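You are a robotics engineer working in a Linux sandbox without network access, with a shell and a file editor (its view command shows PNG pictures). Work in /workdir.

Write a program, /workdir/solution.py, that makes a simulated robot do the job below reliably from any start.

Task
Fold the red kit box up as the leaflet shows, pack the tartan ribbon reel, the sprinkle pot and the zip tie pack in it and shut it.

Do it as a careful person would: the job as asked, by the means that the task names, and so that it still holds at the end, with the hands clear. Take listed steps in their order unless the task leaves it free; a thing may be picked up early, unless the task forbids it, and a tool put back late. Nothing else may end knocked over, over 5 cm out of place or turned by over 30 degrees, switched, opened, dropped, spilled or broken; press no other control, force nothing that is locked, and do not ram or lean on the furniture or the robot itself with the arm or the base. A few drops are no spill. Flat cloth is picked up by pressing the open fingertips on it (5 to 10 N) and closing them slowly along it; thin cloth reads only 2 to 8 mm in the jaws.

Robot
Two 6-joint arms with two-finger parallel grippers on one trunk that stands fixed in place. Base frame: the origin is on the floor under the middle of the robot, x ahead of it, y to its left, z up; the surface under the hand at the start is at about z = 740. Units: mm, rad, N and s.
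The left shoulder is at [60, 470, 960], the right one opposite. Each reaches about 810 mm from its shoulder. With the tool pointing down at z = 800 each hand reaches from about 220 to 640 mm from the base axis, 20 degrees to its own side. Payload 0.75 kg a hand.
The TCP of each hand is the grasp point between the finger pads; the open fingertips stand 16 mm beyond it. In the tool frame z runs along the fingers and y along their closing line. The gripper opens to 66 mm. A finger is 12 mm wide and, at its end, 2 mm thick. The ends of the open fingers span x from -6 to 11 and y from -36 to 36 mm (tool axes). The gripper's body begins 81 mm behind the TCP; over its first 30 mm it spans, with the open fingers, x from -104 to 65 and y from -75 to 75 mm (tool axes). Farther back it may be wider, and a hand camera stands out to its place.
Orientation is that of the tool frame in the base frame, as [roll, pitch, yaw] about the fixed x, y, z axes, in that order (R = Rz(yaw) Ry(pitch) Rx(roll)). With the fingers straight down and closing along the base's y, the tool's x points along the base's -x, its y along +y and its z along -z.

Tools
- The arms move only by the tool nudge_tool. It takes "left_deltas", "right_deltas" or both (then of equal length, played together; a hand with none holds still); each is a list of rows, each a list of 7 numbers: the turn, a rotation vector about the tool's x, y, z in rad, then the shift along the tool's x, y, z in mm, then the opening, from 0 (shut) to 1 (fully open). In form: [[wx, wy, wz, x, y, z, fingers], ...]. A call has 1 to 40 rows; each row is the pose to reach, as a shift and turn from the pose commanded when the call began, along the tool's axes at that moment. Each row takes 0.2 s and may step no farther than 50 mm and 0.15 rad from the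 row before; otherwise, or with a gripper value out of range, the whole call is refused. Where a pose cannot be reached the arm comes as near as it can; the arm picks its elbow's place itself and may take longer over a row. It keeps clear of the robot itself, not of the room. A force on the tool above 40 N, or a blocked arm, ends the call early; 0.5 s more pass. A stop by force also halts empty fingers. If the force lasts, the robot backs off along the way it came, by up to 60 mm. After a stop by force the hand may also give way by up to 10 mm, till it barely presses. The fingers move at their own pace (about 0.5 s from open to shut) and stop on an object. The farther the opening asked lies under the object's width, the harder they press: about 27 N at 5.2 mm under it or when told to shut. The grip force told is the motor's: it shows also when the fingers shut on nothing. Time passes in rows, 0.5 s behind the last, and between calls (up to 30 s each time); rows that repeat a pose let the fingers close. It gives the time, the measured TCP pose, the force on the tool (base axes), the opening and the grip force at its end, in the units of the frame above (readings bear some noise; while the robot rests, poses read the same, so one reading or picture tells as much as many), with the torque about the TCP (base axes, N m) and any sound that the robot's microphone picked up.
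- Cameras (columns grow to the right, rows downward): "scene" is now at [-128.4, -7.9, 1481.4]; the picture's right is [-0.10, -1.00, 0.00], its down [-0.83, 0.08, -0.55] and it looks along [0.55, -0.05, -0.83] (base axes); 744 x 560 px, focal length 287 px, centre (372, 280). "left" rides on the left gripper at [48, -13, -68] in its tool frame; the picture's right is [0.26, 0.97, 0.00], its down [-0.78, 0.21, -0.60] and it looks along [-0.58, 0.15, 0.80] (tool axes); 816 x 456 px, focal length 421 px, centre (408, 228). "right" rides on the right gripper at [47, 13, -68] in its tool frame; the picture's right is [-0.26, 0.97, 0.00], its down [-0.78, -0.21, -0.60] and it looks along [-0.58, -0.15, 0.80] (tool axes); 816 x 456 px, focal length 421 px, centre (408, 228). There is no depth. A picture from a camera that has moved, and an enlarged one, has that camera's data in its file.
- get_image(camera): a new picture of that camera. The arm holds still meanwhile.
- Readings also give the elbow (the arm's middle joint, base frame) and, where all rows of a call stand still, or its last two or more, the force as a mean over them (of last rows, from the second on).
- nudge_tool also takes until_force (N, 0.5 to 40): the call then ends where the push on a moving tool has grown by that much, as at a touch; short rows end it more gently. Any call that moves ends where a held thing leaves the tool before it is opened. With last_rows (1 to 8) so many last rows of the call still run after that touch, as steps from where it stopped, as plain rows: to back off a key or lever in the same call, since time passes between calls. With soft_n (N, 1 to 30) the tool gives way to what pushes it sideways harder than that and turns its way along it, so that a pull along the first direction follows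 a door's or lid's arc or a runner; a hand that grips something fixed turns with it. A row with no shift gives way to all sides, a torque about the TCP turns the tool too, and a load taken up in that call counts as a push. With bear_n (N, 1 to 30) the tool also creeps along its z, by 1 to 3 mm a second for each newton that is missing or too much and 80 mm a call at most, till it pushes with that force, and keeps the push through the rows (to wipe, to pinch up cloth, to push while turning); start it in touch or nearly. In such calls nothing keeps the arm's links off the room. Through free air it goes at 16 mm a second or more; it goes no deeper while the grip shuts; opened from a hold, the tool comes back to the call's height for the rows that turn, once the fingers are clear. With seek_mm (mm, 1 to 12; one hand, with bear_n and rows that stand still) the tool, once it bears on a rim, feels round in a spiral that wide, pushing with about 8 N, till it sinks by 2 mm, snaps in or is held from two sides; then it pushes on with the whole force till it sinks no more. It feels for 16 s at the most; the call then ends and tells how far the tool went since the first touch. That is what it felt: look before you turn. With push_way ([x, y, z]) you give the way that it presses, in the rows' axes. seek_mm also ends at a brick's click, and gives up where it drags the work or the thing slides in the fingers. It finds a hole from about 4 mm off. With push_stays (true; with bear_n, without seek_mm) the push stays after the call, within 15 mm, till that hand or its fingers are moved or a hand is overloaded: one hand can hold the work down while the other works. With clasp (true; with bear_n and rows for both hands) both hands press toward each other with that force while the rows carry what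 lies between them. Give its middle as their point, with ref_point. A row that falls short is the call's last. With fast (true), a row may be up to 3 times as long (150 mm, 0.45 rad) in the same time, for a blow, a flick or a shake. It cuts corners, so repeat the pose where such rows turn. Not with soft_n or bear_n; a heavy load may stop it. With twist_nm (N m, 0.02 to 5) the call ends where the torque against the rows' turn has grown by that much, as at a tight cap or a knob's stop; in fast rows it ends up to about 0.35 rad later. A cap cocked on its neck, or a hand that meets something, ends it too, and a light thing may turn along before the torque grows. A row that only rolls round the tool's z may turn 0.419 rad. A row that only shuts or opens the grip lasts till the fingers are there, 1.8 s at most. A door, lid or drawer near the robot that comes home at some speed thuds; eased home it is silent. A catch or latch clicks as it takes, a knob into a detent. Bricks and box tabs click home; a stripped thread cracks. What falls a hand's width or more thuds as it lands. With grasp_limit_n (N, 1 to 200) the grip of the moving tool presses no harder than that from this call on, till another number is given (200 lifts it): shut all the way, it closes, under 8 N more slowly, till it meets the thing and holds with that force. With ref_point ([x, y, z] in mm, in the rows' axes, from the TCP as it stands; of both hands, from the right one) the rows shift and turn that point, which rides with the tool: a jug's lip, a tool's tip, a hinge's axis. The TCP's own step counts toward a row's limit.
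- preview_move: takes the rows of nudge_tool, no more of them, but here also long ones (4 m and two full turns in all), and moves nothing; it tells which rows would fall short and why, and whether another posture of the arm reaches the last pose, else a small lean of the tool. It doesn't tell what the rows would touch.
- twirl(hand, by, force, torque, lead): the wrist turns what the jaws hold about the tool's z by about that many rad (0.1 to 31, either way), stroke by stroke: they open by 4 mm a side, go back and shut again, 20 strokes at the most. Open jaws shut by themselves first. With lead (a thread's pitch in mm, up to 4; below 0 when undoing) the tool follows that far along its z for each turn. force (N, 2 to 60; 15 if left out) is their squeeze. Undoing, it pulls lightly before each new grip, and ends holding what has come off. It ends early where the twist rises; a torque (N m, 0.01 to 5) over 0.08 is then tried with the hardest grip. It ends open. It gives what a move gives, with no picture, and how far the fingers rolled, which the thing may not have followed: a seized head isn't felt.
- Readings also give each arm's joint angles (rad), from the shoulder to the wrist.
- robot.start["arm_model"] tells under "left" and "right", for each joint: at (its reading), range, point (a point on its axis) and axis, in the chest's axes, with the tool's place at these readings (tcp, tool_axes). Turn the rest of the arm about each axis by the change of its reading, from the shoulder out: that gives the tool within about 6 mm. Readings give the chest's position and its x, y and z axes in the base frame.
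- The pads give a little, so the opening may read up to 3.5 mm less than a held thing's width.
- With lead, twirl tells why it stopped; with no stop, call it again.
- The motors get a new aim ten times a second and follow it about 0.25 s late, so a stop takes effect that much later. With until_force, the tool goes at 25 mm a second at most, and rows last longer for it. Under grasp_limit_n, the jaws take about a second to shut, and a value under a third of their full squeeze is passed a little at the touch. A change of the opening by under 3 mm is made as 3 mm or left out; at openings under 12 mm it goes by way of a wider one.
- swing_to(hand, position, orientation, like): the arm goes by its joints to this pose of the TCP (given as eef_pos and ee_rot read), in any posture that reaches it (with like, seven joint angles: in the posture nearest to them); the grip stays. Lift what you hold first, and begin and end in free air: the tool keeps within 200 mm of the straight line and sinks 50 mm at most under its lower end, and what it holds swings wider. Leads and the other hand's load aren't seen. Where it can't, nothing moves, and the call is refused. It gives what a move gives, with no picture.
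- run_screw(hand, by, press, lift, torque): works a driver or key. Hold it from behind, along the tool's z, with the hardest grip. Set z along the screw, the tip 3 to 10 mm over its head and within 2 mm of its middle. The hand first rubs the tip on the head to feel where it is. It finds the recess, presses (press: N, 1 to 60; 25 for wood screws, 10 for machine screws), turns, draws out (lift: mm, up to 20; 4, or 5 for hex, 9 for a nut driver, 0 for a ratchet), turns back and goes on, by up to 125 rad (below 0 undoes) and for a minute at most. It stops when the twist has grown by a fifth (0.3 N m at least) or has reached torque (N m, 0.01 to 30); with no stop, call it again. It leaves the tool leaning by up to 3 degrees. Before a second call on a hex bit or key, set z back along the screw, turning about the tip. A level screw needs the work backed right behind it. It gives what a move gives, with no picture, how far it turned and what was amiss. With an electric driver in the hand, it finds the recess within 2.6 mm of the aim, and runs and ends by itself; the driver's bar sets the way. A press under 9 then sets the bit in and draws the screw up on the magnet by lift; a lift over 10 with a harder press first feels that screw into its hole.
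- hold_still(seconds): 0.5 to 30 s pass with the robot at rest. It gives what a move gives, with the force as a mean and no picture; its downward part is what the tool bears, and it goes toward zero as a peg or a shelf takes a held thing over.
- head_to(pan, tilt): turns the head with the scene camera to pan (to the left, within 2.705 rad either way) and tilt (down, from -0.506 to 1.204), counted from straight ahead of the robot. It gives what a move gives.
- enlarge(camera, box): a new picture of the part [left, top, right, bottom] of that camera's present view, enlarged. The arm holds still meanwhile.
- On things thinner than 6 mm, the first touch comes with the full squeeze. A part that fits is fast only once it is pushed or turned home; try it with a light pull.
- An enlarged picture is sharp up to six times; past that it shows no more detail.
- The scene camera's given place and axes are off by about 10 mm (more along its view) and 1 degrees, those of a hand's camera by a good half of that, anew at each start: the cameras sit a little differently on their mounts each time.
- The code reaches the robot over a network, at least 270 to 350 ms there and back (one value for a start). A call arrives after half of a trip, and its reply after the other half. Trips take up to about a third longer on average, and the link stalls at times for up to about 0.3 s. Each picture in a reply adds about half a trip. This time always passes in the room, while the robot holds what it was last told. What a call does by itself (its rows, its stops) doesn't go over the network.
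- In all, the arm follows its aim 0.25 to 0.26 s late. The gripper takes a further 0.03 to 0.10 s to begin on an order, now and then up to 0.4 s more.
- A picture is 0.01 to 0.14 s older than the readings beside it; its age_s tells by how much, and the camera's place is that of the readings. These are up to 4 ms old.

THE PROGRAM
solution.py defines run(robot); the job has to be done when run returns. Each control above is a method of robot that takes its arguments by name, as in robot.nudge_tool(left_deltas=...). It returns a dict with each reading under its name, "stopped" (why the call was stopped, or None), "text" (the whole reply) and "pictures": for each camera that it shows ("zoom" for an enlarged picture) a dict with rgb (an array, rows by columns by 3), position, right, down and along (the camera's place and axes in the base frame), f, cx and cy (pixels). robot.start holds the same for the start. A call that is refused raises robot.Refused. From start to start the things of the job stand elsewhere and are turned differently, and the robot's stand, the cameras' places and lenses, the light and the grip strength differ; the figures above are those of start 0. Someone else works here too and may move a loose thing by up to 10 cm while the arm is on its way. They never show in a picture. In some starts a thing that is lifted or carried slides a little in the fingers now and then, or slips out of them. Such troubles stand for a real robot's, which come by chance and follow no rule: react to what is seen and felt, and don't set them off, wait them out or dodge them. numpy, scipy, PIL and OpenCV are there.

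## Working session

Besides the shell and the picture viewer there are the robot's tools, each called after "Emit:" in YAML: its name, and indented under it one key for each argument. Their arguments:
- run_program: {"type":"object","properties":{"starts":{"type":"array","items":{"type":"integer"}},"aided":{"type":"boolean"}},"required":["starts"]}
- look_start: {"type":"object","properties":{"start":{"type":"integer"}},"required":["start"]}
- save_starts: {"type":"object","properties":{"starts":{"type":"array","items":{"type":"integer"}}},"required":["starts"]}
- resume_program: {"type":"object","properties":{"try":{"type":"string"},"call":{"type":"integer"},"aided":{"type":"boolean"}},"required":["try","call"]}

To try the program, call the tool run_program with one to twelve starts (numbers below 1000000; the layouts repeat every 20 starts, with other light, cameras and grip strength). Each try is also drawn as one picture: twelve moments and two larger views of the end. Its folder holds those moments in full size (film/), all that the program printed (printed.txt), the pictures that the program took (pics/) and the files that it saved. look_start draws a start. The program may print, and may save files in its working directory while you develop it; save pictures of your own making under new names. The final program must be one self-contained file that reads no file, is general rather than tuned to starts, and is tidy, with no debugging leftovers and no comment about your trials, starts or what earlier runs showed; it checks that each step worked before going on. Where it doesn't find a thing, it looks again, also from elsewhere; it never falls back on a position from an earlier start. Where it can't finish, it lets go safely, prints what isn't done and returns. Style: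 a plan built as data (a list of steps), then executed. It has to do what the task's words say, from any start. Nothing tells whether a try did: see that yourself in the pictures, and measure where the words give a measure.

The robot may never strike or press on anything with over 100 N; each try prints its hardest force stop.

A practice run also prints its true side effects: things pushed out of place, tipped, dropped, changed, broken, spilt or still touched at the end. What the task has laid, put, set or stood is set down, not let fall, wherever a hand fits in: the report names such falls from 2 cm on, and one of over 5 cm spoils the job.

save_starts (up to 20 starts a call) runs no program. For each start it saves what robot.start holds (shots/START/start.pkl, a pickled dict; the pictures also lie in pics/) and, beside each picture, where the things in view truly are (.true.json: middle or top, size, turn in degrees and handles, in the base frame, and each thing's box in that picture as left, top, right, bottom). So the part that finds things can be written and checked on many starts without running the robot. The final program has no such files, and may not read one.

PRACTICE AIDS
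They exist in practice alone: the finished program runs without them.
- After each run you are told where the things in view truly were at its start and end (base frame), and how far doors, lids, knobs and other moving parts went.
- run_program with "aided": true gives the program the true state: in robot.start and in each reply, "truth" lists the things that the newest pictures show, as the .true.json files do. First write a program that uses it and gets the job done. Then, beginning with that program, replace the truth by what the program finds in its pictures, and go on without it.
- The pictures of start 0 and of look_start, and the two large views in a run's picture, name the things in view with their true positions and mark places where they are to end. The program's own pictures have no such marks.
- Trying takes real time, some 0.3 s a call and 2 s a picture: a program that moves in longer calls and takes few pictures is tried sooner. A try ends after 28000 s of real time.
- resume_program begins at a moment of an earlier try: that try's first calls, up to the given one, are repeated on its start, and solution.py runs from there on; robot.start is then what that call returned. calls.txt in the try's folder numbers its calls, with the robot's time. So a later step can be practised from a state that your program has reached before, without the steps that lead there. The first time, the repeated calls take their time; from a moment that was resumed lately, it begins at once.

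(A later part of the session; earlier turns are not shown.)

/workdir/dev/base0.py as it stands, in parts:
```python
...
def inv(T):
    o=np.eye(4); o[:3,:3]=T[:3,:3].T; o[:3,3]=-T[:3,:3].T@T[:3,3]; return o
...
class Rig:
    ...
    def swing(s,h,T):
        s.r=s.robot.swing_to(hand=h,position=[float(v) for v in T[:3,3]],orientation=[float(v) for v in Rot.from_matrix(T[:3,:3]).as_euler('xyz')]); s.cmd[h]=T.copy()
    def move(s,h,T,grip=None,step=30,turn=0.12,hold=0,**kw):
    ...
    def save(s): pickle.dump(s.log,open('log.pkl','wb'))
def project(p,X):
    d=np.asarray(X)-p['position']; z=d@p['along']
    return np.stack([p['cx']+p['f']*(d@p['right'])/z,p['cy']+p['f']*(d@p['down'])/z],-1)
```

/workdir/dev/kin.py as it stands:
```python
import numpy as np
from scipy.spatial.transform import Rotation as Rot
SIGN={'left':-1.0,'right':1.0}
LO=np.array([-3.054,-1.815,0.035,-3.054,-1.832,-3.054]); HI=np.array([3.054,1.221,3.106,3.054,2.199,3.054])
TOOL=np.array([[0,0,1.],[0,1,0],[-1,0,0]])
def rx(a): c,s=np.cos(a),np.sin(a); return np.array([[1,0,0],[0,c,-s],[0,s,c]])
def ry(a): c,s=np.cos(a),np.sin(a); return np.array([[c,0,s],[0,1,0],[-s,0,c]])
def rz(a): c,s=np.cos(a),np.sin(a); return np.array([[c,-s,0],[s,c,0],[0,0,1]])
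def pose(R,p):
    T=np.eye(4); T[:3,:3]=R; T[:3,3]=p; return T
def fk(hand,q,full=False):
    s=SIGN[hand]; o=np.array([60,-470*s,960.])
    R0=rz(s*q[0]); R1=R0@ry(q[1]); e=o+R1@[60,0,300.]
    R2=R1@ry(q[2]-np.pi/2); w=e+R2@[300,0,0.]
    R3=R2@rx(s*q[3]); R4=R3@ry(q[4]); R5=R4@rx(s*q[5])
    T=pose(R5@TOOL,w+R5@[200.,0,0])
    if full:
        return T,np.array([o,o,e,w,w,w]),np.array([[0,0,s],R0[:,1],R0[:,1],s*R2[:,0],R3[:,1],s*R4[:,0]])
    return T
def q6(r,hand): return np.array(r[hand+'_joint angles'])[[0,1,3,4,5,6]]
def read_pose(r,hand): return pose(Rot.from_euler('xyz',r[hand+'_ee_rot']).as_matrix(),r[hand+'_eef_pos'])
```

```bash
cd /workdir; cat >> dev/kin.py <<'EOF'
UPPER=np.hypot(60,300); BEND=np.arctan2(60,300)
def ik(hand,T,near=None):
    """Joint angles (elbow up) for a tool pose, or None when out of reach."""
    s=SIGN[hand]; d=T[:3,3]-200*T[:3,2]-[60,-470*s,960.]
    r=np.hypot(d[0],d[1]); D=np.linalg.norm(d)
    if D>UPPER+299: return None
    t=np.pi/2-np.arctan2(d[2],r)-np.arccos(np.clip((UPPER**2+D*D-300**2)/(2*UPPER*D),-1,1))
    f=np.arctan2(UPPER*np.cos(t)-d[2],r-UPPER*np.sin(t))
    head=np.arctan2(d[1],d[0])
    M=(rz(head)@ry(f)).T@T[:3,:3]@TOOL.T
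    b=np.arccos(np.clip(M[0,0],-1,1)); a=np.arctan2(M[1,0],-M[2,0]); c=np.arctan2(M[0,1],M[0,2])
    wrap=lambda v:(v+np.pi)%(2*np.pi)-np.pi
    qs=[np.array([s*head,t-BEND,f-t+BEND+np.pi/2,s*wrap(a+k*np.pi),b*(1-2*k),s*wrap(c+k*np.pi)]) for k in (0,1)]
    return qs[0] if near is None else min(qs,key=lambda q:np.abs(q-near).sum())
def margin(q): return -1 if q is None else min((q-LO).min(),(HI-q).min())
EOF
cat > dev/mont.py <<'EOF'
import sys,pickle,numpy as np,cv2
def montage(ims,cols,w,out,labels=None):
    ims=[cv2.resize(i,(w,int(round(i.shape[0]*w/i.shape[1]))),interpolation=cv2.INTER_AREA) for i in ims]
    h=max(i.shape[0] for i in ims); rows=(len(ims)+cols-1)//cols
    W=np.zeros((rows*h,cols*w,3),np.uint8)
    for k,i in enumerate(ims):
        y,x=(k//cols)*h,(k%cols)*w; W[y:y+i.shape[0],x:x+w]=i
        if labels: cv2.putText(W,str(labels[k]),(x+3,y+14),0,0.45,(255,255,0),1,cv2.LINE_AA)
    cv2.imwrite(out,W[:,:,::-1])
if __name__=='__main__':
    L=pickle.load(open(sys.argv[1]+'/log.pkl','rb')); idx=eval(sys.argv[2]) if sys.argv[2]!='all' else range(len(L))
    montage([L[i]['pic']['rgb'] for i in idx],int(sys.argv[3]),int(sys.argv[4]),'pics/m.png',[f"{i} {L[i]['tag']}" for i in idx])
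EOF
python3 -c "
import sys; sys.path.insert(0,'dev')
from kin import *
for h in SIGN:
    q=np.array([.3,.2,1.4,.5,1.2,-.7]); print(ik(h,fk(h,q)))
"; python3 dev/mont.py runs/004_start14 "[2,3,4,31,32,33]" 3 600
```

```text
[ 0.3  0.2  1.4  0.5  1.2 -0.7]
[ 0.3  0.2  1.4  0.5  1.2 -0.7]
```

View /workdir/pics/m.png

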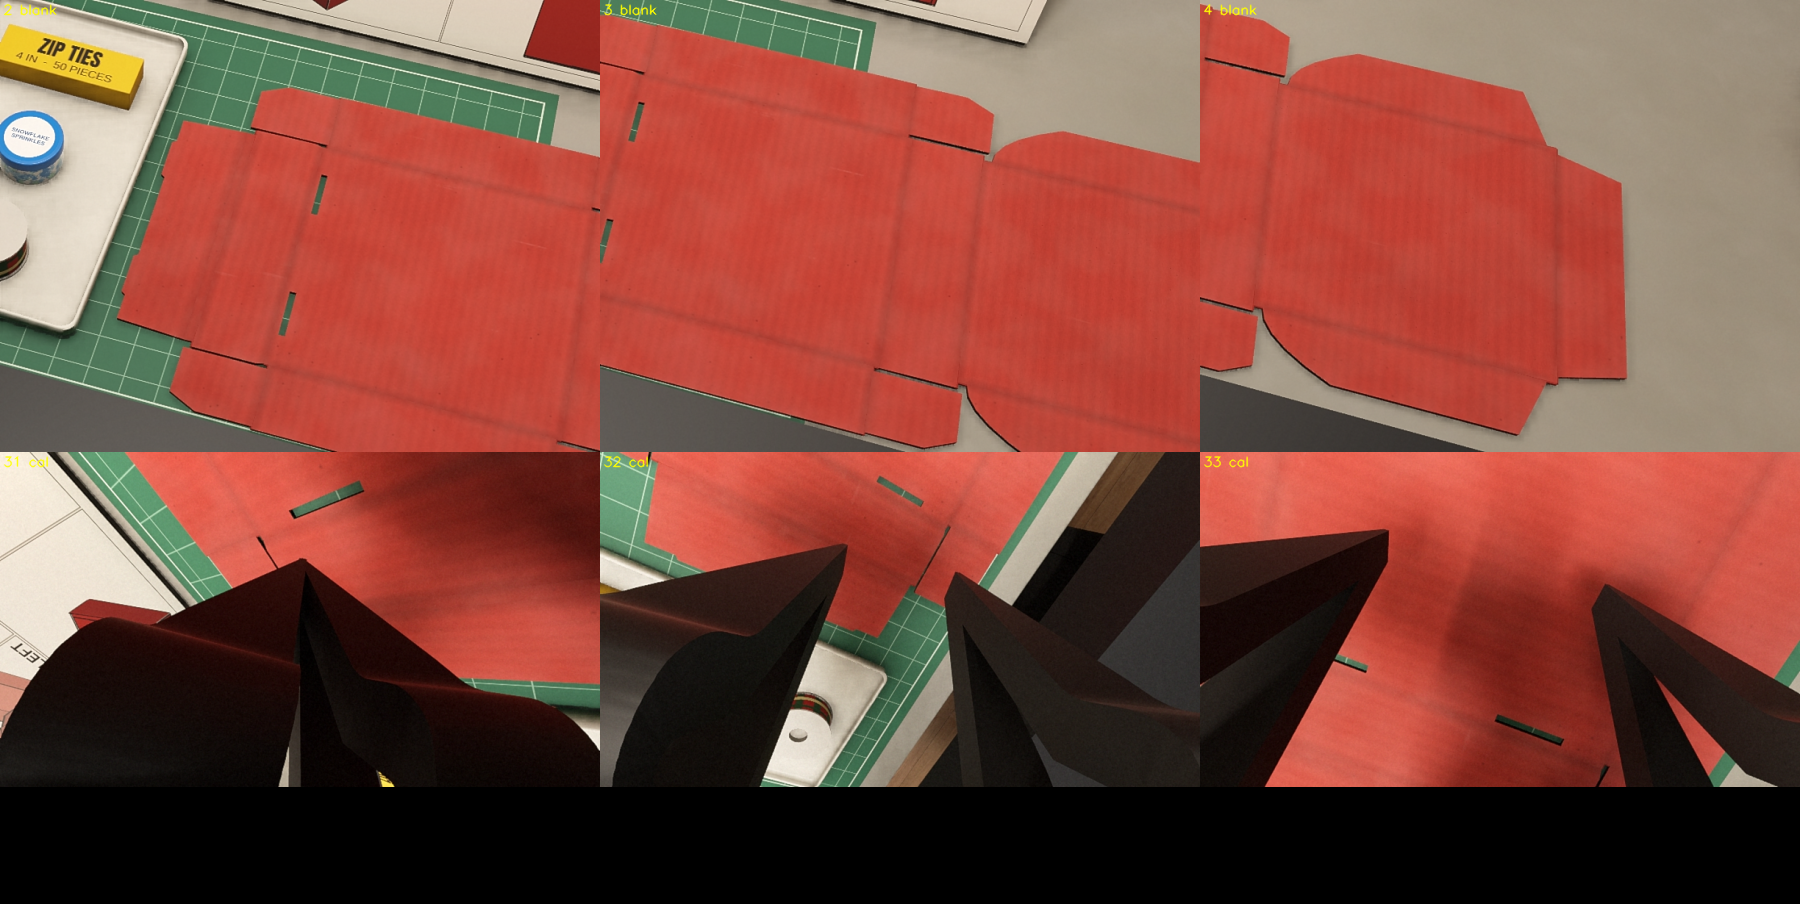

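```bash
cd /workdir; cat > dev/t2.py <<'EOF'
import sys; sys.path.insert(0,'dev')
from kin import *
exec(open('dev/base0.py').read())
import cv2
from scipy.optimize import least_squares
L=pickle.load(open('runs/004_start14/log.pkl','rb'))
k=744/600
# crease points read off the zooms (picture, u, v, box x, box y)
pts=[(2,327,146,-96.4,-98.3),(2,266,366,96.4,-98.3),(3,309,135,-96.4,98.3),(3,274,369,96.4,98.3),(4,357,150,-94,346),(4,357,384,94,346),(3,387,160,-94,152.7),(3,359,383,94,152.7)]
def cam(i,x):
    p=dict(L[i]['pic']); R=Rot.from_rotvec(x[:3]).as_matrix()
    for a in('right','down','along'): p[a]=R@p[a]
    p['position']=p['position']+x[3:6]; return p
def W(x,y,z=741.5): return np.stack([374-x+0.004*y,-83-y-0.004*x,np.full_like(x*1.0,z)],-1)
def res(x): return np.concatenate([project(cam(i,x),W(np.array(bx),np.array(by)))-[u*k,v*k] for i,u,v,bx,by in pts])
o=least_squares(res,np.zeros(6),x_scale=[.01]*3+[10]*3); print(o.x,res(o.x).round(1))
S=3
Y,X=np.meshgrid(np.arange(-230,410,1/S),np.arange(-160,160,1/S))
out=np.zeros(X.shape+(3,),np.uint8)
for i,(a,b) in {2:(-300,-30),3:(-30,170),4:(170,500)}.items():
    uv=(project(cam(i,o.x),W(X,Y))-0.5).astype(np.float32)
    im=cv2.remap(L[i]['pic']['rgb'],uv[...,0],uv[...,1],cv2.INTER_CUBIC); m=(Y>=a)&(Y<b); out[m]=im[m]
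np.save('dev/ortho.npy',out)
for v in range(-220,410,20): cv2.line(out,((v+230)*S,0),((v+230)*S,12),(0,0,255)); cv2.putText(out,str(v),((v+230)*S+2,24),0,.4,(0,0,255))
for v in range(-140,160,20): cv2.line(out,(0,(v+160)*S),(12,(v+160)*S),(0,0,255)); cv2.putText(out,str(v),(14,(v+160)*S+4),0,.4,(0,0,255))
cv2.imwrite('pics/m.png',out[:,:,::-1])
EOF
python3 dev/t2.py
```

```text
[-3.73694698e-03 -1.23198073e-02 -1.66663034e-02  3.34068361e+00
 -1.63840559e+00  9.13931984e+00] [ 0.2  0.9  3.4 -2.2 -0.4  2.6  0.6 -2.6  0.5 -3.7  1.   4.5 -3.8 -2.8
 -1.7  2.9]
```

View /workdir/pics/m.png

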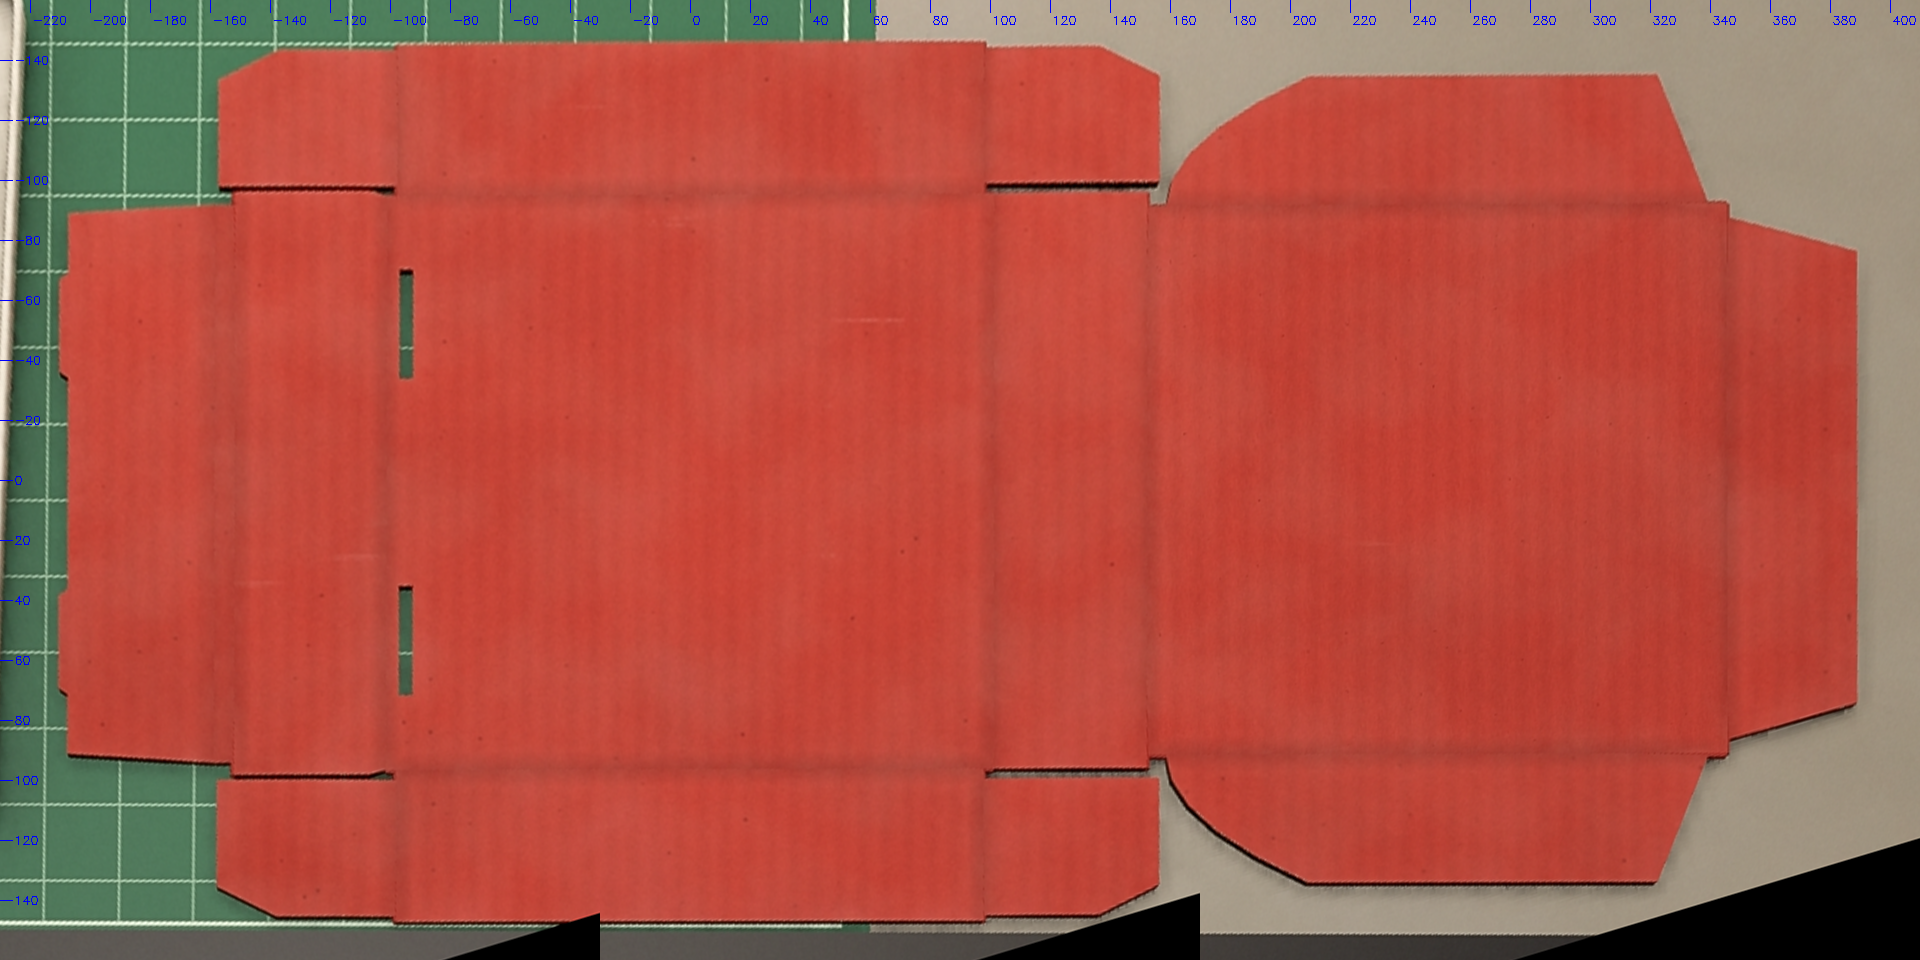

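```bash
cd /workdir; cat > dev/flat.py <<'EOF'
import cv2
from scipy.optimize import least_squares
HALF=[(0,-207.5),(35,-207.5),(37,-210.5),(69,-210.5),(71,-207.5),(90.3,-207.5),(93,-159.5),(93,-152.6),(97.5,-152.6),None,
 (99.5,-152.6),(99.5,-157.3),(134.5,-157.3),(144.3,-138),(144.3,-98.3),(146.6,-98.3),(146.6,98.3),(144.6,98.3),(144.6,137),(135,156.3),(99.3,156.3),None,
 (92,158.5),(100,160),(109,166),(117.5,176),(126,189.5),(134.5,206),(134.5,322.5),(92,338.5),(92,346),(86.5,346),(75.5,389),(0,389),None,
 (34.5,-97),(34.5,-92.5),(71,-92.5),(71,-97),(34.5,-97)]
def flat_samples(gap=4.0):
    P=[];N=[]
    for a,b in zip(HALF[:-1],HALF[1:]):
        if a is None or b is None: continue
        a=np.array(a,float);b=np.array(b,float);l=np.linalg.norm(b-a)
        if l<4: continue
        n=max(1,int(l/gap)); t=(np.arange(n)+.5)/n; d=(b-a)/l
        for s in(1,-1):
            P.append((a+t[:,None]*(b-a))*[s,1]); N.append(np.tile([d[1]*s,-d[0]],(n,1)))
    P=np.concatenate(P);N=np.concatenate(N)
    return np.c_[P,np.full(len(P),1.5)],np.c_[N,np.zeros(len(N))]
def cam_pose(p): return pose(np.array([p['right'],p['down'],p['along']]).T,p['position'])
def proj(p,C,X):
    d=(X-C[:3,3])@C[:3,:3]; z=np.maximum(d[...,2],1)
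    return np.stack([p['cx']+p['f']*d[...,0]/z,p['cy']+p['f']*d[...,1]/z],-1)
def twist(x): return pose(Rot.from_rotvec(x[:3]).as_matrix(),x[3:6])
def samp(im,uv):
    uv=(uv-0.5).astype(np.float32); return cv2.remap(im,uv[...,0],uv[...,1],cv2.INTER_LINEAR,borderMode=cv2.BORDER_REPLICATE)
def prep(p):
    im=cv2.GaussianBlur(p['rgb'].astype(np.float32),(0,0),0.8)
    red=im[...,0]-im[...,1]; tot=im.sum(2)
    card=((red>0.18*tot+6)&(im[...,0]>70)).astype(np.uint8)
    dark=cv2.morphologyEx((im.max(2)<62).astype(np.uint8),cv2.MORPH_OPEN,np.ones((9,9),np.uint8))
    dark=cv2.dilate(dark,np.ones((9,9),np.uint8))
    return dict(red=red,card=card,dark=dark)
def match(p,F,C,P,N,reach):
    uv=proj(p,C,P); t=proj(p,C,P+np.cross(N,[0,0,1.])*.5)-uv; n=np.c_[t[:,1],-t[:,0]]; n/=np.linalg.norm(n,axis=1)[:,None]+1e-9
    n*=np.sign(((proj(p,C,P+N*.5)-uv)*n).sum(1))[:,None]
    h,w=F['red'].shape; ok=(uv[:,0]>3)&(uv[:,0]<w-3)&(uv[:,1]>3)&(uv[:,1]<h-3)&((P-C[:3,3])@C[:3,2]>30)
    i=np.nonzero(ok)[0]
    if len(i)==0: return i,uv[i],n[i]
    s=np.arange(-reach-3,reach+3.1,1.0); pts=uv[i,None]+s[None,:,None]*n[i,None]
    v=samp(F['red'],pts); card=samp(F['card'].astype(np.float32),pts); dark=samp(F['dark'].astype(np.float32),pts)
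    g=v[:,2:-4]-v[:,4:-2]
    good=(card[:,:-6]>.9)&(card[:,6:]<.1)&(dark[:,3:-3]<.1)&(g>12)&(v[:,6:]<0.45*v[:,:-6])
    good&=(pts[:,3:-3,0]>3)&(pts[:,3:-3,0]<w-3)&(pts[:,3:-3,1]>3)&(pts[:,3:-3,1]<h-3)
    sc=np.where(good,g/(1+(s[3:-3]/reach)**2),0); k=sc.argmax(1); r=np.arange(len(i)); keep=(sc[r,k]>0)&(k>0)&(k<sc.shape[1]-1)
    k=np.clip(k,1,sc.shape[1]-2); a,b,c=g[r,k-1],g[r,k],g[r,k+1]
    off=s[3:-3][k]+np.clip(0.5*(a-c)/np.minimum(a-2*b+c,-1e-3),-1,1)
    return i[keep],(uv[i]+off[:,None]*n[i])[keep],n[i][keep]
def fit_cam(p,C,reaches=(60,40,25,12,6,4),prior=(0.1,20)):
    F=prep(p); P,N=flat_samples(2.0); x=np.zeros(6); sg=np.array([prior[0]]*3+[prior[1]]*3)
    for reach in reaches:
        i,m,n=match(p,F,C@twist(x),P,N,reach)
        if len(i)<10: return None
        f=lambda x:np.r_[((proj(p,C@twist(x),P[i])-m)*n).sum(1),x/sg*min(reach/4,6)]
        o=least_squares(f,x,loss='cauchy',f_scale=reach/6,x_scale=sg); x=o.x
    cov=np.linalg.inv(o.jac.T@o.jac)
    return C@twist(x),(i,m,n),np.sqrt(np.mean(np.minimum(o.fun[:-6]**2,4))),np.sqrt(np.diag(cov))
def overlay(p,C,M=None):
    im=p['rgb'].copy(); P,N=flat_samples(2.0)
    for u in proj(p,C,P[(P-C[:3,3])@C[:3,2]>30]): cv2.circle(im,(int(u[0]),int(u[1])),1,(0,255,255),-1)
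    if M is not None:
        for u in M[1]: cv2.circle(im,(int(u[0]),int(u[1])),1,(0,0,255),-1)
    return im
EOF
cat > dev/t3.py <<'EOF'
import sys; sys.path.insert(0,'dev')
from kin import *
from mont import montage
exec(open('dev/base0.py').read()); exec(open('dev/flat.py').read())
L=pickle.load(open('runs/004_start14/log.pkl','rb'))
B=pose(rz(np.radians(180.25)),[374,-83,740])
ims=[];out=[]
for k in list(range(1,5))+list(range(31,57)):
    p=L[k]['pic']; C0=inv(B)@cam_pose(p); o=fit_cam(p,C0)
    if o is None: print(k,'none'); continue
    D=inv(C0)@o[0]
    print(k,len(o[1][0]),round(o[2],2),np.degrees(Rot.from_matrix(D[:3,:3]).as_rotvec()).round(1),D[:3,3].round(1),np.degrees(o[3][:3]).round(2),o[3][3:].round(2))
    ims.append(overlay(p,o[0],o[1]))
montage(ims[4:20],4,480,'pics/m.png')
EOF
python3 dev/t3.py
```

```text
1 951 0.28 [0.5 0.7 0.8] [ 4.4 -8.2 -8.2] [0.04 0.05 0.02] [0.75 0.59 0.5 ]
2 441 0.26 [0.8 0.4 0.7] [ 9.2 -5.  -6.7] [0.09 0.07 0.03] [1.05 1.29 0.94]
3 466 0.22 [0.6 0.5 0.8] [ 6.6 -6.5 -8.4] [0.04 0.06 0.02] [0.89 0.69 0.56]
4 431 0.4 [0.5 0.6 0.8] [  4.1  -9.5 -10.7] [0.05 0.05 0.03] [0.7  0.87 0.81]
31 108 0.16 [-0.5 -0.8 -0.7] [ 2.2 -3.3 -3.4] [0.27 0.21 0.1 ] [0.48 0.7  0.28]
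32 216 0.25 [-0.5 -0.8 -0.8] [ 4.  -2.2  3.2] [0.18 0.19 0.04] [0.93 0.78 0.4 ]
33 71 0.29 [-0.3 -0.6 -0.4] [ 5.5 -1.2  1.6] [0.2  0.36 0.15] [1.24 0.62 0.49]
34 104 0.16 [-1.  -0.5 -0. ] [ 3.4 -4.8 -0.2] [0.2  0.11 0.07] [0.42 0.52 0.09]
35 149 0.28 [-1.4 -0.3 -1.3] [ 0.3 -3.5  0.7] [0.16 0.12 0.1 ] [0.41 0.59 0.24]
36 362 0.28 [-0.4  0.7  0.4] [-0.2  0.8  3.6] [0.06 0.06 0.04] [0.36 0.31 0.24]
37 74 0.1 [-1.5  0.1 -0.5] [-0.5 -3.8  1. ] [0.2  0.11 0.07] [0.39 0.64 0.19]
38 215 0.23 [-0.2  1.4  0.1] [-1.7 -0.3  3.8] [0.05 0.08 0.05] [0.46 0.22 0.08]
39 325 0.24 [-1.   0.8  0.1] [-1.8 -0.9  2.3] [0.08 0.11 0.06] [0.52 0.39 0.14]
40 140 0.19 [-1.2  0.8  0.3] [ 0.8 -5.2  3. ] [0.23 0.07 0.15] [0.39 0.72 0.22]
41 263 0.29 [-1.4  0.1 -0.2] [-1.5 -1.6  1.5] [0.07 0.09 0.08] [0.36 0.36 0.19]
42 164 0.29 [-1.5  0.2 -0.6] [ 0.7 -4.3  2.2] [0.12 0.08 0.05] [0.26 0.4  0.19]
43 234 0.24 [-1.5 -0.3 -1. ] [ 0.9 -4.2  0.8] [0.12 0.12 0.03] [0.56 0.53 0.18]
44 186 0.29 [-1.6  0.7  0.1] [-0.1 -5.   3.3] [0.16 0.26 0.09] [0.89 0.58 0.14]
45 435 0.19 [-0.6  0.1  0.3] [ 0.9 -3.7  1.7] [0.04 0.05 0.02] [0.29 0.31 0.27]
46 111 0.27 [-1.9  0.6 -0.4] [-2.8 -3.4  2.1] [0.7  0.31 0.23] [1.52 2.83 0.68]
47 82 0.47 [-1.9  0.9  0.1] [ 1.7 -0.3  2.2] [0.81 0.29 0.14] [0.82 1.95 0.32]
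48 177 0.26 [-1.3  0.5 -0.4] [ 0.7 -1.5  4.4] [0.32 0.48 0.14] [1.72 1.21 0.35]
49 105 0.21 [-1.4 -0.2 -0.2] [ 0.9 -4.4  1.5] [0.3  0.12 0.14] [0.4  1.04 0.16]
50 238 0.21 [-0.4  1.2  0.1] [-0.5  1.   2.6] [0.06 0.06 0.04] [0.36 0.33 0.21]
51 336 0.3 [-0.8  0.5  0.3] [-0.  -2.5  2.6] [0.07 0.04 0.05] [0.16 0.37 0.23]
52 125 0.42 [-1.6 -0.2 -1.3] [-0.3 -3.2 -0.1] [0.18 0.15 0.06] [0.51 0.67 0.24]
53 176 0.21 [-1.1 -0.5 -0.4] [ 3.3 -4.1  1.2] [0.2  0.25 0.04] [0.98 0.71 0.31]
54 218 0.24 [-0.6  0.7  0.1] [-0.1 -3.5  2.7] [0.17 0.23 0.13] [0.78 0.74 0.3 ]
55 96 0.25 [-1.3 -0.1  0.1] [ 1.2 -4.8  1.6] [0.28 0.34 0.08] [1.31 0.93 1.2 ]
56 296 0.32 [-0.6  0.5  0.3] [-0.3 -3.5  2.3] [0.1  0.05 0.06] [0.39 0.57 0.29]
```

View /workdir/pics/m.png

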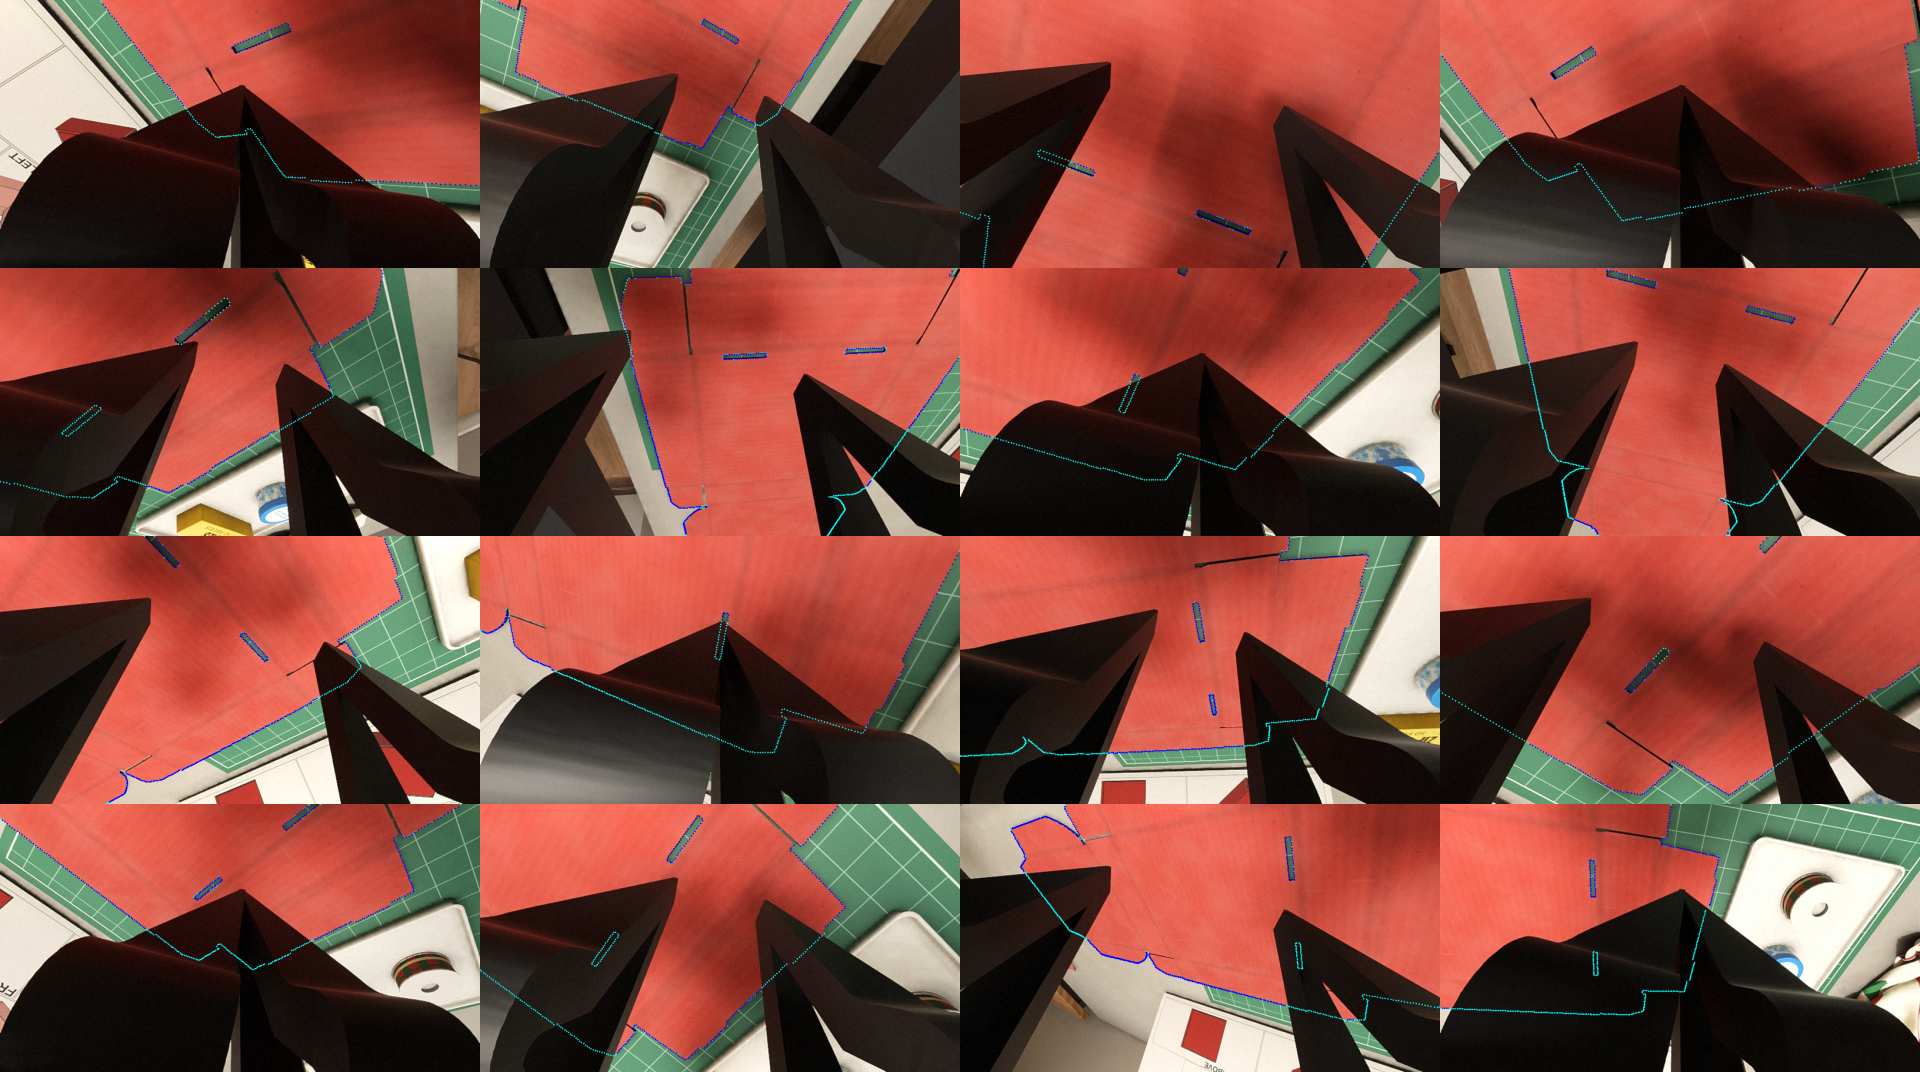

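```bash
cd /workdir; cat > dev/t4.py <<'EOF'
import sys; sys.path.insert(0,'dev')
from kin import *
exec(open('dev/base0.py').read()); exec(open('dev/flat.py').read())
np.set_printoptions(suppress=True,linewidth=200)
L=pickle.load(open(sys.argv[1]+'/log.pkl','rb'))
B=pose(rz(np.radians(float(sys.argv[4]))),[float(sys.argv[2]),float(sys.argv[3]),740])
def torque(h,q):
    T,o,a=fk(h,q,True)
    parts=[(0.9,(o[1]+o[2])/2,2),(0.8,(o[2]+o[3])/2,4),(0.9,T[:3,3]-110*T[:3,2],6)]
    return np.array([sum(m*9.81e-3*np.cross(c-o[j],[0,0,-1.])@a[j] for m,c,n in parts if j<n) for j in range(6)])
for h in('left','right'):
    V=[];mounts=[]
    for e in L:
        if e['cam']==h and e['tag']=='cal':
            mounts.append(inv(read_pose(e['r'],h))@cam_pose(e['pic']))
    M=mounts[0].copy(); M[:3,3]=np.median([m[:3,3] for m in mounts],0); M[:3,:3]=Rot.from_matrix([m[:3,:3] for m in mounts]).mean().as_matrix()
    print(h,M[:3,3],np.std([m[:3,3] for m in mounts],0))
    for e in L:
        if e['cam']==h and e['tag']=='cal':
            p=e['pic']; o=fit_cam(p,inv(B)@cam_pose(p))
            if o is None or o[2]>0.6: continue
            q=ik(h,cam_pose(p)@inv(M),q6(e['r'],h))
            if q is None: q=q6(e['r'],h)
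            V.append((p,q,o,torque(h,q)))
    P,N=flat_samples(2.0)
    def model(x,q,tau,mode):
        dq=x[:6].copy()
        if mode>=1: dq=dq+x[12:18]*tau
        if mode>=2: dq=dq+x[18:24]*np.tanh(tau/0.1)
        T=fk(h,q+dq)
        if mode>=1: T=twist(np.r_[0,0,0,x[24:27]])@T
        return inv(B)@T@M@twist(x[6:12])
    sg=np.r_[[.05]*6,[.02]*3,[6]*3,[.02]*6,[.02]*6,[2]*3]
    for mode in(0,1,2):
        def f(x): return np.concatenate([(((proj(p,model(x,q,tau,mode),P[o[1][0]])-o[1][1])*o[1][2]).sum(1))[::3] for p,q,o,tau in V]+[x/sg*3])
        s=least_squares(f,np.zeros(27),x_scale=sg,loss='soft_l1'); x=s.x
        E=[]
        for p,q,o,tau in V:
            # error at the fingertip
            tip=inv(M)@[0,0,16,1]; E.append(np.r_[(o[0]@tip-model(x,q,tau,mode)@tip)[:3],np.degrees(Rot.from_matrix(o[0][:3,:3]@model(x,q,tau,mode)[:3,:3].T).as_rotvec())])
        print(mode,len(V),'px',np.sqrt(np.mean(s.fun**2)).round(2),'tip err',np.sqrt(np.mean(np.square(E),0)).round(2))
        print('  dq',np.degrees(x[:6]).round(2),'mount',np.degrees(x[6:9]).round(2),x[9:12].round(1),'sag',np.degrees(x[12:18]).round(2),'play',np.degrees(x[18:24]).round(2),x[24:].round(1))
EOF
python3 dev/t4.py runs/004_start14 374 -83 180.25
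```

```text
left [ 46.48427471 -12.04965727 -67.74321918] [0.71319397 0.85677452 0.35823921]
0 26 px 0.9 tip err [0.59 0.49 0.43 0.37 0.19 0.09]
  dq [ 0.66  0.32 -0.23 -1.29 -0.3   1.26] mount [-0.48 -0.03 -0.27] [1.6 0.1 0.6] sag [0. 0. 0. 0. 0. 0.] play [0. 0. 0. 0. 0. 0.] [0. 0. 0.]
1 26 px 0.66 tip err [0.47 0.55 0.32 0.35 0.2  0.09]
  dq [ 0.48 -0.06 -0.2  -1.3  -0.28  1.08] mount [-0.48 -0.06 -0.3 ] [1.9 0.1 0.5] sag [ 0.    0.    0.08 -0.1   0.15  0.  ] play [ 0. -0.  0.  0.  0. -0.] [-0.9 -2.  -1.7]
2 26 px 0.65 tip err [0.46 0.55 0.32 0.35 0.2  0.09]
  dq [ 0.47 -0.1  -0.13 -1.29 -0.29  1.07] mount [-0.48 -0.05 -0.3 ] [1.8 0.1 0.6] sag [-0.    0.01  0.08  0.1   0.33  0.  ] play [-0.   -0.02 -0.02 -0.03 -0.04 -0.  ] [-0.9 -2.  -1.7]
right [ 46.66266393  13.49621437 -69.3272847 ] [0.89914959 1.01121833 0.96576467]
0 23 px 0.75 tip err [2.58 3.08 2.23 0.43 0.38 0.52]
  dq [-0.22 -0.12  0.44  1.12 -0.5  -1.12] mount [ 0.49 -0.18 -0.24] [-3.2 -0.3  2.6] sag [0. 0. 0. 0. 0. 0.] play [0. 0. 0. 0. 0. 0.] [0. 0. 0.]
1 23 px 0.53 tip err [3.24 2.46 2.04 0.34 0.47 0.54]
  dq [-0.33  0.92 -0.07  0.98 -0.48 -1.29] mount [ 0.49 -0.21 -0.28] [-3.5 -0.   2.6] sag [-0.   -0.03  0.04 -0.24  0.1   0.  ] play [-0. -0. -0. -0. -0.  0.] [-0.1  1.4  3.5]
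2 23 px 0.53 tip err [3.11 2.47 2.05 0.34 0.46 0.54]
  dq [-0.37  0.92 -0.02  0.95 -0.41 -1.31] mount [ 0.47 -0.22 -0.28] [-3.5 -0.3  2.8] sag [ 0.   -0.04  0.   -0.34  0.09 -0.  ] play [-0.    0.11 -0.    0.05  0.08  0.  ] [-0.6  1.4  3.9]
```

```bash
cd /workdir; cat > dev/base0.py <<'EOF'
import pickle
np.set_printoptions(suppress=True,linewidth=200)
def inv(T):
    o=np.eye(4); o[:3,:3]=T[:3,:3].T; o[:3,3]=-T[:3,:3].T@T[:3,3]; return o
DOWN=np.diag([-1.,1,-1])
def rotvec(R): return Rot.from_matrix(R).as_rotvec()
def orient(yaw=0,lean=0,toward=0):
    """tool pointing down, turned by yaw (deg), its tip leaned by lean deg toward the heading 'toward'"""
    t=np.radians(toward)
    return Rot.from_rotvec(np.radians(lean)*np.array([np.sin(t),-np.cos(t),0])).as_matrix()@rz(np.radians(yaw))@DOWN
def between(A,B,t): return pose(A[:3,:3]@Rot.from_rotvec(rotvec(A[:3,:3].T@B[:3,:3])*t).as_matrix(),A[:3,3]+(B[:3,3]-A[:3,3])*t)
def fill(A,B,step,turn):
    n=int(max(1,np.ceil(np.linalg.norm(B[:3,3]-A[:3,3])/step-1e-6),np.ceil(np.linalg.norm(rotvec(A[:3,:3].T@B[:3,:3]))/turn)))
    return [between(A,B,k/n) for k in range(1,n+1)]
class Rig:
    def __init__(s,robot):
        s.robot=robot; s.r=robot.start; s.cmd={h:read_pose(s.r,h) for h in SIGN}; s.grip={h:1.0 for h in SIGN}; s.log=[]
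    def swing(s,h,T):
        q=ik(h,T)
        s.r=s.robot.swing_to(hand=h,position=[float(v) for v in T[:3,3]],orientation=[float(v) for v in Rot.from_matrix(T[:3,:3]).as_euler('xyz')],like=[float(v) for v in np.insert(q,2,0)]); s.cmd[h]=T.copy()
    def play(s,h,poses,grip=None,**kw):
        if grip is not None: s.grip[h]=grip
        for k in range(0,len(poses),40):
            I=inv(s.cmd[h]); rows=[]
            for T in poses[k:k+40]:
                D=I@T; rows.append([*map(float,rotvec(D[:3,:3])),*map(float,D[:3,3]),float(s.grip[h])])
            s.r=s.robot.nudge_tool(**{h+'_deltas':rows},**kw); s.cmd[h]=T.copy()
            if s.r['stopped']: print('stopped',s.r['stopped']); return
    def move(s,h,T,grip=None,step=30,turn=0.12,hold=0,**kw):
        P=fill(s.cmd[h],T,step,turn); q=q6(s.r,h)
        for X in P:
            q=ik(h,X,q)
            if margin(q)<0.02: raise ValueError(f'no way {h} {X[:3,3]} {q}')
        s.play(h,P+[T]*hold,grip,**kw)
    def jmove(s,h,T,grip=None,hold=0):
        a=ik(h,s.cmd[h],q6(s.r,h)); b=ik(h,T); assert margin(b)>0.02,b
        K=[fk(h,a+(b-a)*t) for t in np.linspace(0,1,12)]; P=[]
        for A,B in zip(K[:-1],K[1:]): P+=fill(A,B,45,0.14)
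        s.play(h,P+[T]*hold,grip)
    def shot(s,cam,tag='',box=None):
        r=s.robot.get_image(camera=cam) if box is None else s.robot.enlarge(camera=cam,box=[int(v) for v in box])
        p=list(r['pictures'].values())[0]
        s.log.append(dict(tag=tag,cam=cam,box=box,pic=p,r={k:v for k,v in s.r.items() if k not in('pictures','text')},cmd={h:T.copy() for h,T in s.cmd.items()},truth=r.get('truth')))
        return p
    def zoom(s,X,half,tag=''):
        c=project(s.robot.start['pictures']['scene'],X); return s.shot('scene',tag,[c[0]-half,c[1]-half*.75,c[0]+half,c[1]+half*.75])
    def save(s): pickle.dump(s.log,open('log.pkl','wb'))
def project(p,X):
    d=np.asarray(X)-p['position']; z=d@p['along']
    return np.stack([p['cx']+p['f']*(d@p['right'])/z,p['cy']+p['f']*(d@p['down'])/z],-1)
EOF
cat > dev/e2.py <<'EOF'
def run(robot):
    g=Rig(robot); sc=robot.start['pictures']['scene']; h='right'
    g.swing('left',pose(DOWN,[330,480,1050]))
    g.swing(h,pose(DOWN,[330,-300,1050]))
    p=np.array([250,30,1080.]); v=p-sc['position']; v/=np.linalg.norm(v)
    z=np.array([0,1.,0]); z-=v*(z@v); z/=np.linalg.norm(z)
    for k,(roll,op) in enumerate([(0,1),(0,0),(90,0),(180,0),(180,1),(-90,0),(45,1)]):
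        R=np.array([v,np.cross(z,v),z]).T@rz(np.radians(roll))
        T=pose(R,p); print(ik(h,T))
        try: g.jmove(h,T,grip=op,hold=4)
        except Exception as e: print(e); continue
        g.zoom(p-70*z,90,f'roll{roll}')
        for i in range(3):
            if k<2: g.r=robot.hold_still(seconds=0.5); print(g.r['right_eef_pos'],g.r['right_ee_rot'])
        if k<2: g.shot(h,'own')
    g.save()
EOF
cat dev/kin.py dev/base0.py dev/e2.py > solution.py
```

```text
(no output)
```

Emit:
run_program:
  starts: [16]

```text
start 16: the program ran to its end; ended at 37 s after 12 calls; force stops 0; side effects: none; picture: runs/005_start16/film.png
truly, at the start (base frame, mm): red kit box middle [358.0, -45.0, 741.0], turned 155.0 degrees; tartan ribbon reel middle [575.0, 269.0, 756.0], turned 82.0 degrees; red kit box inside top [357.0, -47.0, 743.0], turned 155.0 degrees; sprinkle pot middle [491.0, 280.0, 757.0], turned 82.0 degrees; zip tie pack middle [407.0, 292.0, 754.0], turned 82.0 degrees; red kit box right side middle [247.0, 6.0, 741.0], turned to 0.0 degrees (shut 90.0, open 0.0); trims tray middle [486.0, 281.0, 746.0], turned 82.0 degrees; red kit box back wall middle [304.0, -161.0, 741.0], turned to -0.0 degrees (shut 90.0, open 0.0); towel middle [480.0, 483.0, 761.0], its own corners [[614.0, 498.0, 742.0], [541.0, 545.0, 741.0], [345.0, 419.0, 763.0], [470.0, 498.0, 783.0]], 21% lying open; red kit box right front ear middle [301.0, 122.0, 741.0], turned to -0.0 degrees (shut 90.0, open 0.0); red kit box front wall middle [411.0, 70.0, 741.0], turned to -0.0 degrees (shut 90.0, open 0.0); red kit box left side middle [468.0, -97.0, 741.0], turned to 0.0 degrees (shut 90.0, open 0.0); red kit box wall top middle [424.0, 96.0, 741.0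], turned to -0.0 degrees (shut 90.0, open 0.0); red kit box inner wall middle [436.0, 122.0, 741.0], turned to 0.0 degrees (shut 90.0, open 0.0); red kit box left back ear middle [415.0, -212.0, 741.0], turned to 0.0 degrees (shut 90.0, open 0.0); red kit box lid middle [252.0, -271.0, 741.0], turned to -0.0 degrees (shut 90.0, open 0.0)
truly, at the end (base frame, mm): red kit box middle [358.0, -45.0, 741.0], turned 155.0 degrees; tartan ribbon reel middle [575.0, 269.0, 756.0], turned 82.0 degrees; red kit box inside top [357.0, -47.0, 743.0], turned 155.0 degrees; sprinkle pot middle [491.0, 280.0, 757.0], turned 82.0 degrees; zip tie pack middle [407.0, 292.0, 754.0], turned 82.0 degrees; towel middle [480.0, 483.0, 761.0], its own corners [[614.0, 498.0, 742.0], [541.0, 545.0, 741.0], [345.0, 419.0, 763.0], [470.0, 498.0, 783.0]], 21% lying open; red kit box right side middle [247.0, 6.0, 741.0], turned to 0.0 degrees (shut 90.0, open 0.0); red kit box right front ear middle [301.0, 122.0, 741.0], turned to -0.0 degrees (shut 90.0, open 0.0); red kit box front wall middle [411.0, 70.0, 741.0], turned to -0.0 degrees (shut 90.0, open 0.0); red kit box wall top middle [424.0, 96.0, 741.0], turned to -0.0 degrees (shut 90.0, open 0.0); red kit box back wall middle [304.0, -161.0, 741.0], turned to -0.0 degrees (shut 90.0, open 0.0); red kit box inner wall middle [436.0, 122.0, 741.0], turned to 0.0 degrees (shut 90.0, open 0.0); trims tray middle [486.0, 281.0, 746.0], turned 82.0 degrees; red kit box left side middle [468.0, -97.0, 741.0], turned to 0.0 degrees (shut 90.0, open 0.0); red kit box left front ear middle [522.0, 19.0, 741.0], turned to -0.0 degrees (shut 90.0, open 0.0); red kit box left back ear middle [415.0, -212.0, 741.0], turned to 0.0 degrees (shut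 90.0, open 0.0)
truly, parts that move: red kit box right side turns from 90 (shut) to 0 (open) degrees: 0 at the start, 0 to 0 on the way, 0 at the end; red kit box back wall turns from 90 (shut) to 0 (open) degrees: -0 at the start, -0 to -0 on the way, -0 at the end; red kit box right front ear turns from 90 (shut) to 0 (open) degrees: -0 at the start, -0 to -0 on the way, -0 at the end; red kit box front wall turns from 90 (shut) to 0 (open) degrees: -0 at the start, -0 to -0 on the way, -0 at the end; red kit box left side turns from 90 (shut) to 0 (open) degrees: 0 at the start, 0 to 0 on the way, 0 at the end; red kit box wall top turns from 90 (shut) to 0 (open) degrees: -0 at the start, -0 to -0 on the way, -0 at the end; red kit box inner wall turns from 90 (shut) to 0 (open) degrees: 0 at the start, 0 to 0 on the way, 0 at the end; red kit box left back ear turns from 90 (shut) to 0 (open) degrees: 0 at the start, 0 to 0 on the way, 0 at the end
[0.9956706  0.17197062 2.00124477 2.28475877 0.83980533 3.04439515]
[0.9956706  0.17197062 2.00124477 2.28475877 0.83980533 3.04439515]
[0.9956706  0.17197062 2.00124477 2.28475877 0.83980533 3.04439515]
[0.9956706  0.17197062 2.00124477 2.28475877 0.83980533 3.04439515]
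[ 0.9956706   0.17197062  2.00124477  2.28475877  0.83980533 -1.66799383]
[ 0.9956706   0.17197062  2.00124477  2.28475877  0.83980533 -0.0971975 ]
[ 0.9956706   0.17197062  2.00124477  2.28475877  0.83980533 -0.0971975 ]
[0.9956706  0.17197062 2.00124477 2.28475877 0.83980533 1.47359882]
[ 0.9956706   0.17197062  2.00124477  2.28475877  0.83980533 -2.45339199]
```

```bash
cd /workdir; cat > dev/t5.py <<'EOF'
import sys; sys.path.insert(0,'dev')
from kin import *
from mont import montage
exec(open('dev/base0.py').read()); exec(open('dev/flat.py').read())
L=pickle.load(open('runs/005_start16/log.pkl','rb'))
ims=[]
for e in L[:4]:
    p=e['pic']; T=read_pose(e['r'],'right'); S=4
    ax=1 if e['tag'] in('roll0','roll180') else 0
    Z,U=np.meshgrid(np.arange(-190,40,1/S),np.arange(-110,110,1/S))
    X=T[:3,3]+Z[...,None]*T[:3,2]+U[...,None]*T[:3,ax]
    im=samp(p['rgb'],project(p,X)); im=(255*(im/255.)**0.55).astype(np.uint8)
    for v in range(-180,40,20): cv2.line(im,((v+190)*S,0),((v+190)*S,12),(0,0,255)); cv2.putText(im,str(v),((v+190)*S+2,24),0,.5,(0,0,255))
    for v in range(-100,110,20): cv2.line(im,(0,(v+110)*S),(12,(v+110)*S),(0,0,255)); cv2.putText(im,str(v),(14,(v+110)*S+4),0,.5,(0,0,255))
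    ims.append(im)
montage(ims,2,800,'pics/m.png')
EOF
python3 dev/t5.py
```

```text
(no output)
```

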